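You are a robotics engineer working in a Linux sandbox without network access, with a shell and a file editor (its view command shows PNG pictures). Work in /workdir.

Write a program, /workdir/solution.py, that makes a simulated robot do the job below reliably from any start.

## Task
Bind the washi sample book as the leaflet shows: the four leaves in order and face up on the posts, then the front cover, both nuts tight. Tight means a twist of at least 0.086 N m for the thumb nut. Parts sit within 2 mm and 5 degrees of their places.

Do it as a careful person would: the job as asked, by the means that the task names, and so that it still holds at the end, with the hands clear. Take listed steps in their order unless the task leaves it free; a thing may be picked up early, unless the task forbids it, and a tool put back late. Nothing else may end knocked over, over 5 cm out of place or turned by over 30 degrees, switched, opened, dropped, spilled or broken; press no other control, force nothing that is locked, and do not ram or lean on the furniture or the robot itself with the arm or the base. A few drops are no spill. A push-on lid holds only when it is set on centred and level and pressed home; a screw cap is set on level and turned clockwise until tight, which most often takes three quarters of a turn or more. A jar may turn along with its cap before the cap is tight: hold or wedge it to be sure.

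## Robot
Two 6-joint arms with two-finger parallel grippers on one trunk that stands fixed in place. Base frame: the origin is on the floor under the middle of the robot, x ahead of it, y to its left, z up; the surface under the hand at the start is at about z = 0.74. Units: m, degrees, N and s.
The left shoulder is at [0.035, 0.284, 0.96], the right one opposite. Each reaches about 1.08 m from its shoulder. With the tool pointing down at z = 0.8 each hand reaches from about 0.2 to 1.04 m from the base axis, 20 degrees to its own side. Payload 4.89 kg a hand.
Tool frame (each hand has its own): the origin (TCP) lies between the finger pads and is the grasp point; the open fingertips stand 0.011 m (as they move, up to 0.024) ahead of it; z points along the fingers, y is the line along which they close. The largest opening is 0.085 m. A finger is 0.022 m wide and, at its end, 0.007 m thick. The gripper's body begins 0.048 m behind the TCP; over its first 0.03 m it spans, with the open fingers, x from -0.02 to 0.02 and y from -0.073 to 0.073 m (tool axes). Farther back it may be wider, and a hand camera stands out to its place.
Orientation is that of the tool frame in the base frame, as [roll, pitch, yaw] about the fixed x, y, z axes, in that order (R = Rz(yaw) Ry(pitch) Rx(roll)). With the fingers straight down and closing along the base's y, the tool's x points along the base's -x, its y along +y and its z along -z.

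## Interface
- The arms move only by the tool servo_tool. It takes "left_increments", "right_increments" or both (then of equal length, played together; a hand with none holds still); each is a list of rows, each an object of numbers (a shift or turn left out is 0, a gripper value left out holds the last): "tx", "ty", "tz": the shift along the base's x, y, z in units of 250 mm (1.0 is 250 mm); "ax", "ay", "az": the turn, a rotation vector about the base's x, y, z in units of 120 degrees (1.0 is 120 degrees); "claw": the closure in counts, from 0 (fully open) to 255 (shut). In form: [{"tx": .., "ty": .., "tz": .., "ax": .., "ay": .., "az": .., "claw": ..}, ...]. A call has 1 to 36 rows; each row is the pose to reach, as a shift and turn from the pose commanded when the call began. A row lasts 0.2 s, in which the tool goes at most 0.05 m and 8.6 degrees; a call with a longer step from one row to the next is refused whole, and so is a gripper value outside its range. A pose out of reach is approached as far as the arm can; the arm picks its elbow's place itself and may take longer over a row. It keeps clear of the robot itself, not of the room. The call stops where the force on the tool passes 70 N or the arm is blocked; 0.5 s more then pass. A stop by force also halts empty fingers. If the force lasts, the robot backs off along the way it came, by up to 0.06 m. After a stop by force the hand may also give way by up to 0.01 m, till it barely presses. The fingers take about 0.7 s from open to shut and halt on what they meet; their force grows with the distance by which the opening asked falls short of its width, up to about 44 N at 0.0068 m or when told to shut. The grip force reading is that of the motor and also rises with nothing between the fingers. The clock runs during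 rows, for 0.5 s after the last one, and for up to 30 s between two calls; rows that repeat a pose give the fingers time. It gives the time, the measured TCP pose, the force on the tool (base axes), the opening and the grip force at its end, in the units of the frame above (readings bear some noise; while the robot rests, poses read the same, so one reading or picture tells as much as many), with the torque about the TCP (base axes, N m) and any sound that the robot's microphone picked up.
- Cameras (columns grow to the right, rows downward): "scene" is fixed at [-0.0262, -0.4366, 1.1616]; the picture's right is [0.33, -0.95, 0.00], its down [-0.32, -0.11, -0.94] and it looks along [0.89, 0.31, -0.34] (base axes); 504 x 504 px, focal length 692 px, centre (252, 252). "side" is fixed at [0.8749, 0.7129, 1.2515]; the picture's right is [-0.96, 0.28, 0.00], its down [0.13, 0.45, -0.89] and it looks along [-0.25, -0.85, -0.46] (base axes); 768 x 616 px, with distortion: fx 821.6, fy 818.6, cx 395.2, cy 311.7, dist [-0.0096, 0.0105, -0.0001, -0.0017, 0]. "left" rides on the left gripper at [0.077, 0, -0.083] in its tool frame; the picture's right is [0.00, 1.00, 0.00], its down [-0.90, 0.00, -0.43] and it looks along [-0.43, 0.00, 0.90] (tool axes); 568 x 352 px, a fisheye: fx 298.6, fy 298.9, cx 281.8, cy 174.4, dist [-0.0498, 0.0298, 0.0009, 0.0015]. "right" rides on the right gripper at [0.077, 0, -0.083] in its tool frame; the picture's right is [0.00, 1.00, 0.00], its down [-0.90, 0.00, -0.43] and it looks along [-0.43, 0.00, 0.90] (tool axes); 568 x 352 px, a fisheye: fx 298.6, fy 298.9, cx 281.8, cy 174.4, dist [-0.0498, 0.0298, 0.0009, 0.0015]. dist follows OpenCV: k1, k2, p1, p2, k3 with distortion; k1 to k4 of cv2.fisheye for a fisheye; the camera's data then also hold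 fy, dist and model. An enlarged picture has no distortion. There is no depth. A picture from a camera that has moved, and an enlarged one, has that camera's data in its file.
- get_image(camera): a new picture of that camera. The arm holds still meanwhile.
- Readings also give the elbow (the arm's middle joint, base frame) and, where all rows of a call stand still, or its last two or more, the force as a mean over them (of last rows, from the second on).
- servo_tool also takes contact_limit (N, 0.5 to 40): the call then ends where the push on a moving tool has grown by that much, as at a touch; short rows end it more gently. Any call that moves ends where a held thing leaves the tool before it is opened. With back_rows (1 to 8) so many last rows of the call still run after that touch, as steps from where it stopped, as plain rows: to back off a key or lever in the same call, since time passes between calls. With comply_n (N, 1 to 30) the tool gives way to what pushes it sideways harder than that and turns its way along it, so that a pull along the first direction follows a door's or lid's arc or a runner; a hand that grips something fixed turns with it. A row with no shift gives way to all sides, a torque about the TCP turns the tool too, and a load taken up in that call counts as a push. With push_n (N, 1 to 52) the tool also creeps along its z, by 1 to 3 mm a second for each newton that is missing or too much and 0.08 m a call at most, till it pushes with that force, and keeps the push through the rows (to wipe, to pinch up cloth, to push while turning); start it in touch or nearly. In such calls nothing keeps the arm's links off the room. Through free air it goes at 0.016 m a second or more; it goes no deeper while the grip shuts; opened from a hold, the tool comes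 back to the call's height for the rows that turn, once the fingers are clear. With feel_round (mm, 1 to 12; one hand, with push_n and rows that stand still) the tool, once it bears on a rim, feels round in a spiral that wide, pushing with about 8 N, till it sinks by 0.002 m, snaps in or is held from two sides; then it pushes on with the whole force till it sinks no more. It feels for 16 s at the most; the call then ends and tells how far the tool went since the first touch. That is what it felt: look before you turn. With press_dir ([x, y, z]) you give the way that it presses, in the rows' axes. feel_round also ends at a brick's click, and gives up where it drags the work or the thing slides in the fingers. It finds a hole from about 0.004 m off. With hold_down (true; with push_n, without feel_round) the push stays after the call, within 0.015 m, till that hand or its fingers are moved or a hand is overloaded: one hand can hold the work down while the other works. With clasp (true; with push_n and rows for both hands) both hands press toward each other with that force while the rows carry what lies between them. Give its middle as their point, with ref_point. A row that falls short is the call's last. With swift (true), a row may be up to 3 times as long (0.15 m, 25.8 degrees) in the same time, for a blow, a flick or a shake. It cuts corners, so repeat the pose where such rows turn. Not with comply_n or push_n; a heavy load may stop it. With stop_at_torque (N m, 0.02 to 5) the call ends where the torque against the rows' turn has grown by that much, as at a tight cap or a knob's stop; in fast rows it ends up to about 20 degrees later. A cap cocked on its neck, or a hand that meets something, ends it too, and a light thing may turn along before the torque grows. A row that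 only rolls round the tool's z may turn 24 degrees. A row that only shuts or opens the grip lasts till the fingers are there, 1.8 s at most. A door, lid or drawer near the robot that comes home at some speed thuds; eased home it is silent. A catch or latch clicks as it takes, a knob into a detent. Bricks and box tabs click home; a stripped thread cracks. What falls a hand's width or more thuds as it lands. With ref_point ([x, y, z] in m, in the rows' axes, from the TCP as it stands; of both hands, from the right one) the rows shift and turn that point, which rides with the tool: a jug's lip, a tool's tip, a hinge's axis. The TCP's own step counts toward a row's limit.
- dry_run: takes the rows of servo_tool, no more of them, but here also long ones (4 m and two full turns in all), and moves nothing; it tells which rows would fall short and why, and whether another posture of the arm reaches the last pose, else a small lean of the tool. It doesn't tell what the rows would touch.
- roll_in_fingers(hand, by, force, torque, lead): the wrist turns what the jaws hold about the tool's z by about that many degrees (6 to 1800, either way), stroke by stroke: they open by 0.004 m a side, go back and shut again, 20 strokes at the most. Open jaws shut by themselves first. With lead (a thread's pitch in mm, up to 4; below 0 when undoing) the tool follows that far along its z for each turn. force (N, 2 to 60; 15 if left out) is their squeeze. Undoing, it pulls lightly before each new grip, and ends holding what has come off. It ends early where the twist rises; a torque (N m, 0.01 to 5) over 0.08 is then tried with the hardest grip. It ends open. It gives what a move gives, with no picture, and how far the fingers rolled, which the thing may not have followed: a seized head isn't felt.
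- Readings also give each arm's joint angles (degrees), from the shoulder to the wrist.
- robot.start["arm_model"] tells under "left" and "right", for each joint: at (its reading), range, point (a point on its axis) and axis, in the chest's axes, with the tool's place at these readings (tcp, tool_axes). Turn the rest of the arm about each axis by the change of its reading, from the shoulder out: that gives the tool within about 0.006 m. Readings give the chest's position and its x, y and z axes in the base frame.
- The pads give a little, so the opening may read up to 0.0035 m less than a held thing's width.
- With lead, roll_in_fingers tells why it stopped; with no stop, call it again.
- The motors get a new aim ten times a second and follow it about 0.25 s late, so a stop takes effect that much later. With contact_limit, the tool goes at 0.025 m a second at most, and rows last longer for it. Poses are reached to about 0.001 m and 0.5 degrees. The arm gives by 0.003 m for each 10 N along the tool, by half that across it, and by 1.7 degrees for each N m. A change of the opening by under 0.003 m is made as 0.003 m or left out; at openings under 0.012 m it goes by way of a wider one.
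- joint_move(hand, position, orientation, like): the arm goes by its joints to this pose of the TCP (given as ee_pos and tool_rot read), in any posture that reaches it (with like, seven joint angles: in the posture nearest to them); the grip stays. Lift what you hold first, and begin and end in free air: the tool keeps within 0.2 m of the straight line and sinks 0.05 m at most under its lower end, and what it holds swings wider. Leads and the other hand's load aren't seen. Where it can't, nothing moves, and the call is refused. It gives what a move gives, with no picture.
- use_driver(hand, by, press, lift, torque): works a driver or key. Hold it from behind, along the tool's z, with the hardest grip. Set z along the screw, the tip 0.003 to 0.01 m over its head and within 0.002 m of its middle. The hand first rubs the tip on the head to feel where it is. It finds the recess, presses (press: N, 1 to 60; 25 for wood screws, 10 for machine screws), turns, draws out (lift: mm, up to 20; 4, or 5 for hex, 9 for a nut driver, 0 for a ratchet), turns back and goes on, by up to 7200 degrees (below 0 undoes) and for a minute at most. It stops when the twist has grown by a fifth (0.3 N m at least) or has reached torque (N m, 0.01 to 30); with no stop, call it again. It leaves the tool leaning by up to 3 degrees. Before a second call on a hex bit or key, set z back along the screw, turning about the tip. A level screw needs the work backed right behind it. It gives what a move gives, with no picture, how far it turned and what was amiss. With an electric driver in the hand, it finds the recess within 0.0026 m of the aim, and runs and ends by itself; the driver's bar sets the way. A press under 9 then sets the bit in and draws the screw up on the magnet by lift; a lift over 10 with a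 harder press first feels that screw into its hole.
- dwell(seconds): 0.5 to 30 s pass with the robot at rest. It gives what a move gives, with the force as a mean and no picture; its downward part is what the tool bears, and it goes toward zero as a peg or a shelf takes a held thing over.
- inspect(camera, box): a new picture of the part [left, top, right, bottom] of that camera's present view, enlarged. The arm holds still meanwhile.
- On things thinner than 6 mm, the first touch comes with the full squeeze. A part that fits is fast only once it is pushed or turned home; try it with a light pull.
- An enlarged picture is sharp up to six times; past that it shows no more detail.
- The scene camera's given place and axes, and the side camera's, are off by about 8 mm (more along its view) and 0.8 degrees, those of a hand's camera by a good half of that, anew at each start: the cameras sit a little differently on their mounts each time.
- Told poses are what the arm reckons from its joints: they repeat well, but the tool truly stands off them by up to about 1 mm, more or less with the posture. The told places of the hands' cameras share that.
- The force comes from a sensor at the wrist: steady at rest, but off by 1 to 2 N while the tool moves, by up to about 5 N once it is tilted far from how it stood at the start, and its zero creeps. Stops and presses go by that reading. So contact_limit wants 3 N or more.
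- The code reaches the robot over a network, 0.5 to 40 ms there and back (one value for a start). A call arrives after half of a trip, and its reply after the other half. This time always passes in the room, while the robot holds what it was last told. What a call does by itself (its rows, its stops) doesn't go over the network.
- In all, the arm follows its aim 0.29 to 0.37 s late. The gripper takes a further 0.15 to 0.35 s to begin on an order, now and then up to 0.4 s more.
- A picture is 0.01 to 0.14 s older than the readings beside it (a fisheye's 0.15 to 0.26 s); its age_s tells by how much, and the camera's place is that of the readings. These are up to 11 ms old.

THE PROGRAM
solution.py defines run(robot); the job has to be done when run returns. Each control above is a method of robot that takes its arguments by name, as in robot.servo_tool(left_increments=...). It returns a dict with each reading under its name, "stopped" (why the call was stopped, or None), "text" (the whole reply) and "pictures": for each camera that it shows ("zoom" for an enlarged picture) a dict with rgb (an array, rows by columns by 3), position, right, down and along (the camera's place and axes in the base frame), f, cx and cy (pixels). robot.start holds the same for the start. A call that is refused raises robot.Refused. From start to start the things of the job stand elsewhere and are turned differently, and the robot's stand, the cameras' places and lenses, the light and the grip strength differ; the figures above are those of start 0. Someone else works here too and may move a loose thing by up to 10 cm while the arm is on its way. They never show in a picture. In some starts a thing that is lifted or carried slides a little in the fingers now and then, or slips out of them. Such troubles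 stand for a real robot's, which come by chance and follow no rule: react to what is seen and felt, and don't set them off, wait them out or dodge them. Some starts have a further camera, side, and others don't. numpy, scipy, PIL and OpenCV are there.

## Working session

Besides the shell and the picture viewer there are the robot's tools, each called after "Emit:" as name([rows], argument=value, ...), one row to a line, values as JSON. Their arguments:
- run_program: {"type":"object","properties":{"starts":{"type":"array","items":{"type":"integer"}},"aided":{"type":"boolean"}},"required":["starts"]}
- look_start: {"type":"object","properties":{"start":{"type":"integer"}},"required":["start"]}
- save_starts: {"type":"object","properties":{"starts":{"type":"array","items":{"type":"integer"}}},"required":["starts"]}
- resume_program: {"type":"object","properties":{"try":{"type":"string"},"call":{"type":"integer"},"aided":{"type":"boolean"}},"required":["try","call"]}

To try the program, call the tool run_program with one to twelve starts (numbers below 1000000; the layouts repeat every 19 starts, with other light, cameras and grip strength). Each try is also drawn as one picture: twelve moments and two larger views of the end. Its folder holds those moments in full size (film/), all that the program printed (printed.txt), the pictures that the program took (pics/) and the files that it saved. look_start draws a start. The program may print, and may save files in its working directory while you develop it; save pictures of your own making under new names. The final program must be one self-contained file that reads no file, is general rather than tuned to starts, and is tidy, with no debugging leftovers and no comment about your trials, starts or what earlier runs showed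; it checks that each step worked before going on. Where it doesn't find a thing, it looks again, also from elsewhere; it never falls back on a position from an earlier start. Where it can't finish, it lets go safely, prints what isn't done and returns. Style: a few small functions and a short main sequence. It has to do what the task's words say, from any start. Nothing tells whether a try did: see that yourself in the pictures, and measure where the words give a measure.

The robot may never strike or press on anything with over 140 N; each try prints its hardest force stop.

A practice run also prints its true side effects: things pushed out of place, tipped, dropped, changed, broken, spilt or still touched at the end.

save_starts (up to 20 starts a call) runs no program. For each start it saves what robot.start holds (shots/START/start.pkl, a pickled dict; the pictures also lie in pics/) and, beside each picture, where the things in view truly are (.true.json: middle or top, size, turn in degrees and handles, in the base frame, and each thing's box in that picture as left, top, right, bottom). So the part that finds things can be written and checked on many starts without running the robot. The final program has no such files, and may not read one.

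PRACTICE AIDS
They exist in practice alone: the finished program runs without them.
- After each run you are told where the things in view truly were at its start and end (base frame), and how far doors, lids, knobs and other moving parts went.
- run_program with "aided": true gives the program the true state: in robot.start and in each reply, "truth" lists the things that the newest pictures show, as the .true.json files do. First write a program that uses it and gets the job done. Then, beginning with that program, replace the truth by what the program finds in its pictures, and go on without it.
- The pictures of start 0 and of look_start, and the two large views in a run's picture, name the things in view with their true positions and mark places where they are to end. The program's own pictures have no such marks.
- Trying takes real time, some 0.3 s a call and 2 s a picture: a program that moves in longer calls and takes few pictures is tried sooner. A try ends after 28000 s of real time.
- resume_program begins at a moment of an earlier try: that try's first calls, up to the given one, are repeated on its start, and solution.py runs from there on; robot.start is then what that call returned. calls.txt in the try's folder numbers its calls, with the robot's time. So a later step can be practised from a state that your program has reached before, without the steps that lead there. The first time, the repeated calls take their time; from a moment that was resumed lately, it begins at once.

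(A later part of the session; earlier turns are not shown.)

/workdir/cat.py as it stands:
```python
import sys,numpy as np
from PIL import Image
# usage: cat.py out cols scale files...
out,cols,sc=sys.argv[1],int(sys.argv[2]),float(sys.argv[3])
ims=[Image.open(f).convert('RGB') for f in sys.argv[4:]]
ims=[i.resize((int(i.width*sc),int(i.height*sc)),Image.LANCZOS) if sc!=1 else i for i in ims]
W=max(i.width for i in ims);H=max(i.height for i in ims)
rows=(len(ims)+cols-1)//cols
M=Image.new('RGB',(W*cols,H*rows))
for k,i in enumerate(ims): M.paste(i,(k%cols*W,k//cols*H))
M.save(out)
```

```bash
cd /workdir; cd runs; python3 ../cat.py ../v/m.png 4 0.85 005_start{1,6}/{left_survey,right_survey,left_surveyz,right_cal1}.png 005_start{2,7}/{nut0,nut0o,front,front_hole}.png
```

```text
(no output)
```

View /workdir/v/m.png

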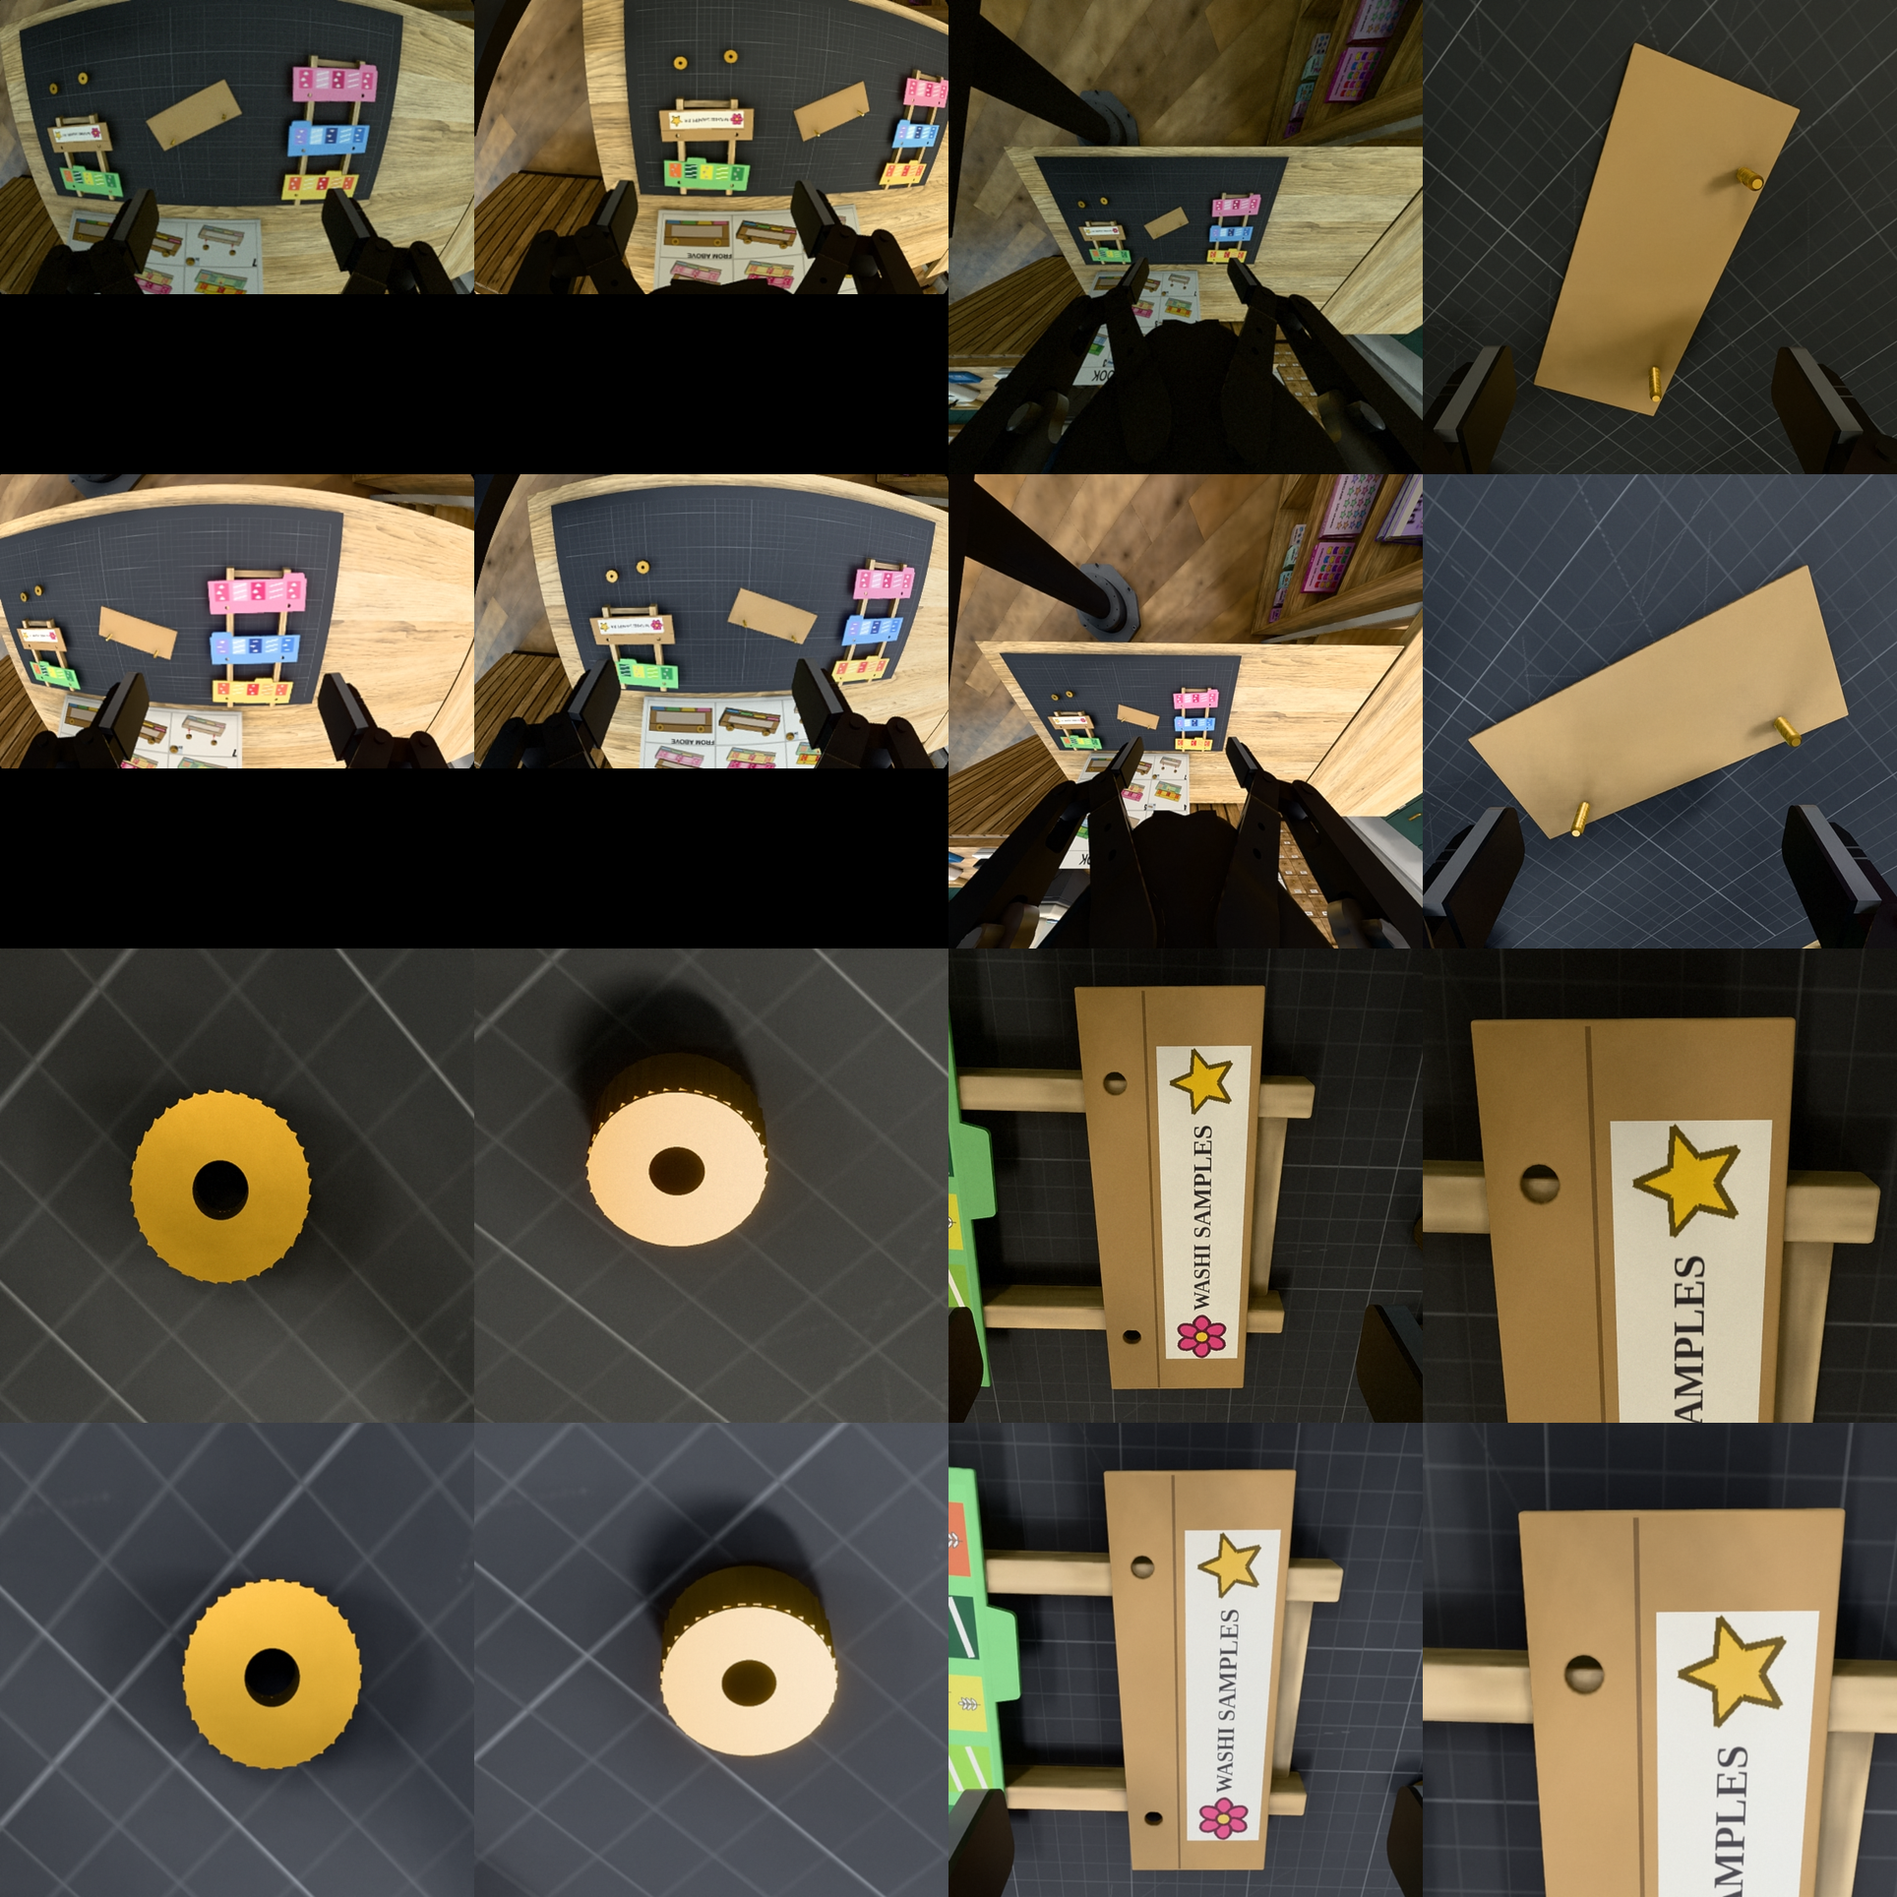

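```bash
mkdir -p /workdir/src; cd /workdir; cat > src/a_base.py <<'E'
import cv2
import numpy as np
from scipy.spatial.transform import Rotation

MM = 0.001


def frame(at=(0, 0, 0), yaw=0.0, pitch=0.0, roll=0.0):
    pose = np.eye(4)
    pose[:3, :3] = Rotation.from_euler("xyz", [roll, pitch, yaw], degrees=True).as_matrix()
    pose[:3, 3] = at
    return pose


def screw(six):
    """The pose made of a shift (m) and a rotation vector (rad)."""
    pose = np.eye(4)
    pose[:3, :3] = Rotation.from_rotvec(six[3:6]).as_matrix()
    pose[:3, 3] = six[:3]
    return pose


def inverse(pose):
    return np.linalg.inv(pose)


def apply(pose, points):
    return np.asarray(points, float) @ pose[:3, :3].T + pose[:3, 3]


def lifted(pose, height):
    return frame((0, 0, height)) @ pose


def heading(pose):
    return np.degrees(np.arctan2(pose[1, 0], pose[0, 0]))


def tilt(pose):
    return np.degrees(np.arccos(np.clip(abs(pose[2, 2]), 0, 1)))


def levelled(pose):
    return frame(pose[:3, 3], heading(pose))


def unit(vectors):
    return vectors / np.maximum(np.linalg.norm(vectors, axis=-1, keepdims=True), 1e-12)


def wrapped(degrees):
    return (degrees + 180) % 360 - 180
E
cat > src/b_view.py <<'E'


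class View:
    """A picture with the pose of its camera, corrected by how the camera sits on its mount."""

    def __init__(self, picture, seat=np.eye(4)):
        self.picture = picture
        self.rgb = cv2.GaussianBlur(np.asarray(picture["rgb"], np.float32), (0, 0), 0.7)
        axes = np.column_stack([picture["right"], picture["down"], picture["along"]])
        self.told = frame(picture["position"])
        self.told[:3, :3] = Rotation.from_matrix(axes).as_matrix()
        self.pose = self.told @ seat

    def project(self, points, camera=None):
        camera = self.pose if camera is None else camera
        local = (np.asarray(points, float) - camera[:3, 3]) @ camera[:3, :3]
        flat = local[..., :2] / np.maximum(local[..., 2:], 1e-4)
        picture = self.picture
        if picture.get("model") == "fisheye":
            radius = np.maximum(np.linalg.norm(flat, axis=-1, keepdims=True), 1e-9)
            angle = np.arctan(radius)
            flat = flat / radius * angle * np.polyval([*picture["dist"][3::-1], 1], angle ** 2)
        return flat * [picture["f"], picture.get("fy", picture["f"])] + [picture["cx"] - 0.5, picture["cy"] - 0.5]

    def holds(self, pixels):
        height, width = self.rgb.shape[:2]
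        return np.all((pixels >= 1) & (pixels <= [width - 2, height - 2]), axis=-1)

    def colours(self, pixels):
        grid = np.clip(pixels, -9, 9999).astype(np.float32).reshape(-1, pixels.shape[-2], 2)
        found = cv2.remap(self.rgb, grid, None, cv2.INTER_LINEAR, borderMode=cv2.BORDER_REPLICATE)
        return found.reshape(*pixels.shape[:-1], 3)

    def plan(self, plane, half, step):
        """The picture redrawn on a plane, with columns along its x and rows along its y."""
        ticks = np.arange(-round(half / step), round(half / step) + 1) * step
        x, y = np.meshgrid(ticks, ticks)
        pixels = self.project(apply(plane, np.dstack([x, y, 0 * x])))
        return self.colours(pixels) * self.holds(pixels)[..., None].astype(np.float32)
E
cat > g0.py <<'E'
exec(open('src/a_base.py').read()); exec(open('src/b_view.py').read())
import pickle
from scipy.optimize import least_squares
def load(s,n,run='005'):
    d=pickle.load(open(f'runs/{run}_start{s}/{n}.pkl','rb')); return d,View(d)
def rect(y0,y1,skip=None):
    P=[];N=[]
    for x in np.arange(-68,69,2.):
        P.append((x,y1));N.append((0,1))
        if not(skip and skip[0]-3<x<skip[1]+3): P.append((x,y0));N.append((0,-1))
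    for y in np.arange(y0+2,y1-1,2.):
        P+= [(70,y),(-70,y)];N+=[(1,0),(-1,0)]
    return np.c_[np.array(P)*MM,np.zeros(len(P))],np.c_[N,np.zeros(len(P))]
def quick(v,T,P,N):
    for reach in (30,15,8,4,3,3):
        px=v.project(apply(T,P)); t=unit(v.project(apply(T,P+1e-4*np.cross(N,[0,0,1])))-px)
        n=t[:,::-1]*[1,-1]; n*=np.sign(((v.project(apply(T,P+1e-4*N))-px)*n).sum(1))[:,None]
        s=np.arange(-reach-2,reach+2.1,.5)
        C=v.colours(px[:,None]+s[:,None]*n[:,None]).max(2)
        g=(C[:,:-4]-C[:,4:])/(C[:,4:]+40)**(reach>5); k=np.clip(g.argmax(1),1,g.shape[1]-2); i=np.arange(len(P))
        a,b,c=g[i,k-1],g[i,k],g[i,k+1]; o=s[k+2]+np.clip(.25*(a-c)/(a-2*b+c-1e-9),-.5,.5)
        m=px+o[:,None]*n
        f=lambda x:((v.project(apply(T@screw(x),P))-m)*n).sum(1)
        r=least_squares(f,np.zeros(6),loss='cauchy',f_scale=reach/8,x_scale=[1e-3]*3+[1e-2]*3); T=T@screw(r.x)
    return T,np.median(abs(r.fun))
if __name__=='__main__':
    out=[]
    for s,n,skip in [(2,'blue',(35,70)),(2,'green',(0,35)),(2,'yellow',(-35,0)),(2,'pink',(-70,-35)),(2,'front',None),(1,'right_cal1',None)]:
        d,v=load(s,n); t=[t for t in d['truth'] if t['name'].startswith('back' if 'cal' in n else n)][0]
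        T=frame([*t['centre'][:2],0.751 if 'cal' in n else .764],t['yaw'])@frame((0,0.004*(n!='front'),0))
        T,e=quick(v,T,*rect(-33 if 'cal' in n else -25,25,skip)); print(n,T[:3,3].round(4),heading(T),tilt(T),e)
        im=v.plan(T,0.075,0.0001)[::-1][450:1130].astype(np.uint8).copy()
        cv2.imwrite(f'v/g_{n}.png',im[...,::-1])
        for x in range(50,1500,100): im[:,x:x+1]=(im[:,x:x+1]*0.6).astype(np.uint8)
        for y in range(0,680,100): im[y]=(im[y]*0.6).astype(np.uint8)
        out.append(im)
    cv2.imwrite('v/m.png',np.vstack(out[:3])[...,::-1]); cv2.imwrite('v/m2.png',np.vstack(out[3:])[...,::-1])
E
python3 g0.py
```

```text
blue [0.8203 0.1301 0.7656] -132.72508443256447 0.19044272706788812 0.09890402038747625
green [ 0.5731 -0.247   0.7684] -137.56510011674658 0.46406998134176547 0.14153650346225055
yellow [0.8835 0.0652 0.7643] -136.83184682504796 0.19198145330397498 0.08923811963659038
pink [0.7554 0.1943 0.7659] -131.7611760311693 0.2646047348680324 0.08047625981904247
front [ 0.5105 -0.1811  0.7697] -132.3137199886135 0.6362806079981611 0.1028490330495909
right_cal1 [0.6895 0.0405 0.7401] -109.2470777518779 0.21896901026793053 0.044647027552560045
```

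View /workdir/v/m.png

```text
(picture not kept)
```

View /workdir/v/m2.png

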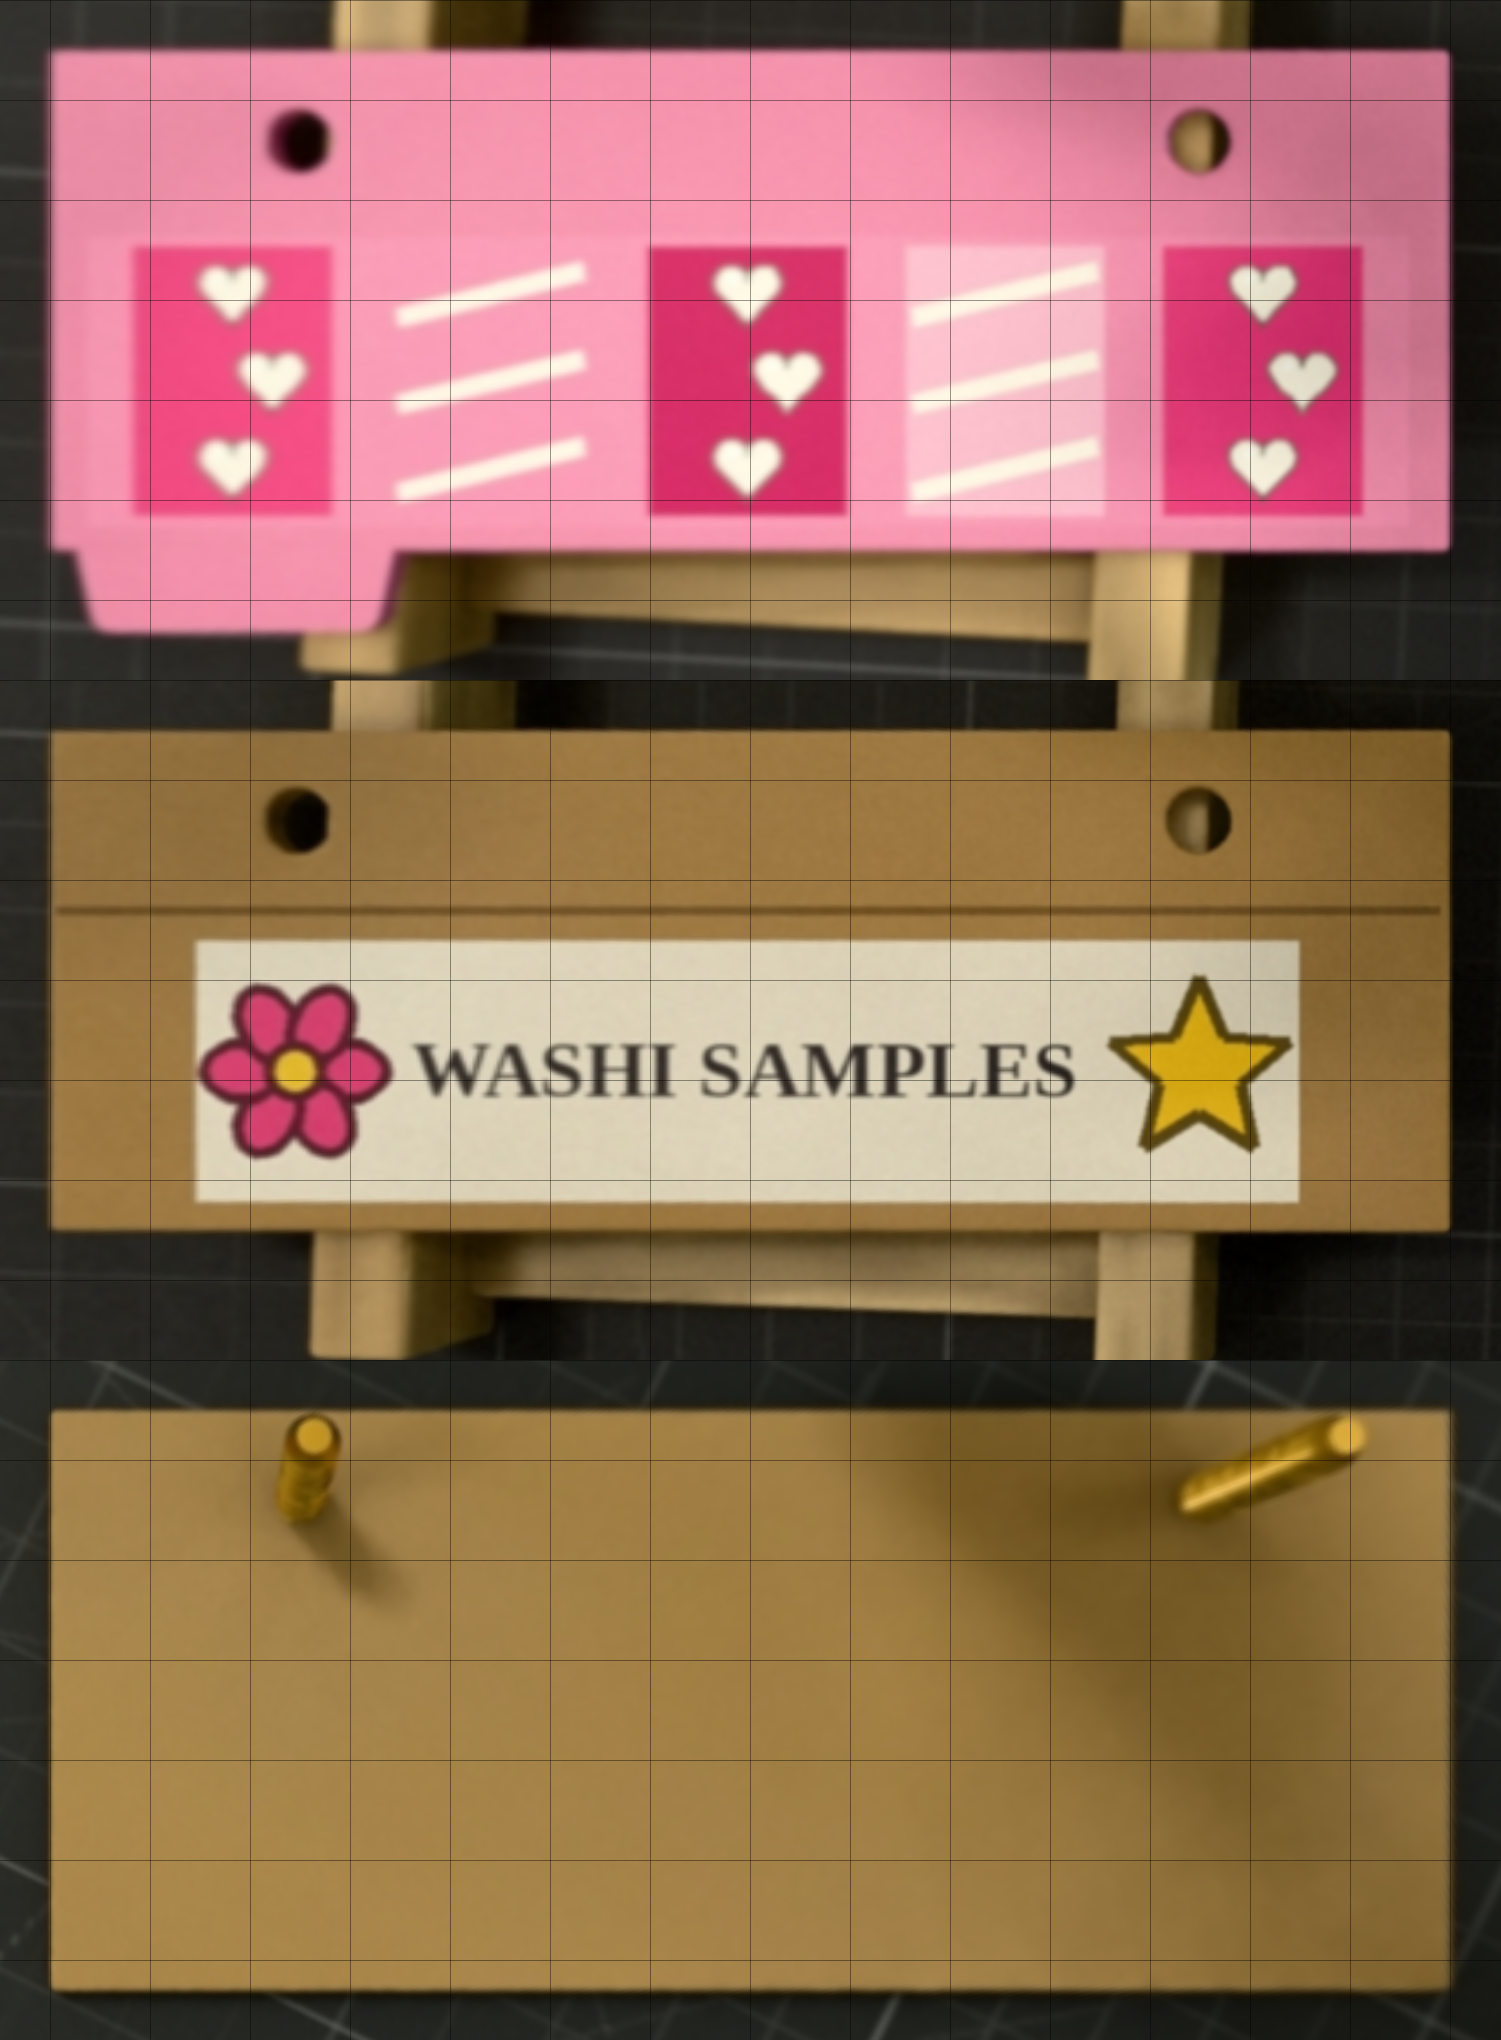

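```bash
cd /workdir; ls . src runs; cat > g1.py <<'E'
from g0 import *
# colours of the swatches, and rectified views of the rest's cross bar at several assumed heights
for n,skip in [('blue',(35,70)),('green',(0,35)),('yellow',(-35,0)),('pink',(-70,-35)),('front',None)]:
    acc=[]
    for s in (0,1,2,6,7,10):
        d,v=load(s,n); t=[t for t in d['truth'] if t['name'].startswith(n)][0]
        T=frame([*t['centre'][:2],.764],t['yaw'])@frame((0,0.004*(n!='front'),0))
        T,e=quick(v,T,*rect(-25,25,skip))
        if e>0.3: print('bad',s,n,e); continue
        im=v.plan(T,0.075,0.0005)
        cell=lambda x0,x1,y0,y1:im[150+int(2*y0):150+int(2*y1),150+int(2*x0):150+int(2*x1)].reshape(-1,3).mean(0)
        if n=='front': acc.append([cell(-35,35,9,23),cell(-35,35,-21,3),cell(-52,-38,-16,-2),cell(40,50,-14,-4)])
        else: acc.append([cell(-35,35,9,23)]+[cell(c-9,c+9,-20,4) for c in(-51.6,-25.8,0,25.8,51.6)])
    print(n,[tuple(map(int,c)) for c in np.mean(acc,0)],' base each',[tuple(map(int,a[0])) for a in acc])
E
python3 g1.py
```

```text
.:
cat.py
dump.py
e1.py
e2.py
e3.py
g0.py
kin.py
lay.py
mont.py
pics
runs
shots
solution.py
src
start0
v
xlib.py

runs:
002_start0
003_start0
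004_start0
005_start0
005_start1
005_start10
005_start2
005_start6
005_start7

src:
a_base.py
b_view.py
blue [(118, 174, 225), (87, 141, 207), (167, 204, 233), (80, 101, 158), (198, 221, 234), (144, 146, 203)]  base each [(116, 173, 225), (92, 158, 209), (115, 175, 218), (138, 189, 244), (116, 158, 205), (131, 191, 250)]
green [(124, 195, 119), (79, 141, 93), (170, 209, 120), (216, 211, 92), (95, 130, 105), (213, 119, 69)]  base each [(119, 189, 118), (112, 178, 98), (112, 174, 96), (133, 216, 143), (148, 230, 150), (117, 181, 109)]
yellow [(223, 199, 99), (208, 110, 85), (199, 166, 113), (210, 92, 89), (232, 214, 139), (221, 107, 69)]  base each [(206, 177, 90), (205, 196, 81), (236, 202, 79), (243, 213, 116), (192, 172, 106), (254, 232, 122)]
pink [(230, 146, 177), (227, 115, 153), (234, 176, 197), (215, 91, 135), (234, 198, 210), (209, 88, 133)]  base each [(222, 134, 163), (197, 132, 165), (243, 145, 171), (254, 165, 199), (217, 145, 174), (246, 154, 187)]
front [(178, 143, 91), (222, 219, 206), (187, 91, 114), (202, 166, 54)]  base each [(184, 148, 96), (157, 124, 69), (156, 120, 65), (197, 167, 118), (195, 158, 109), (180, 142, 90)]
```

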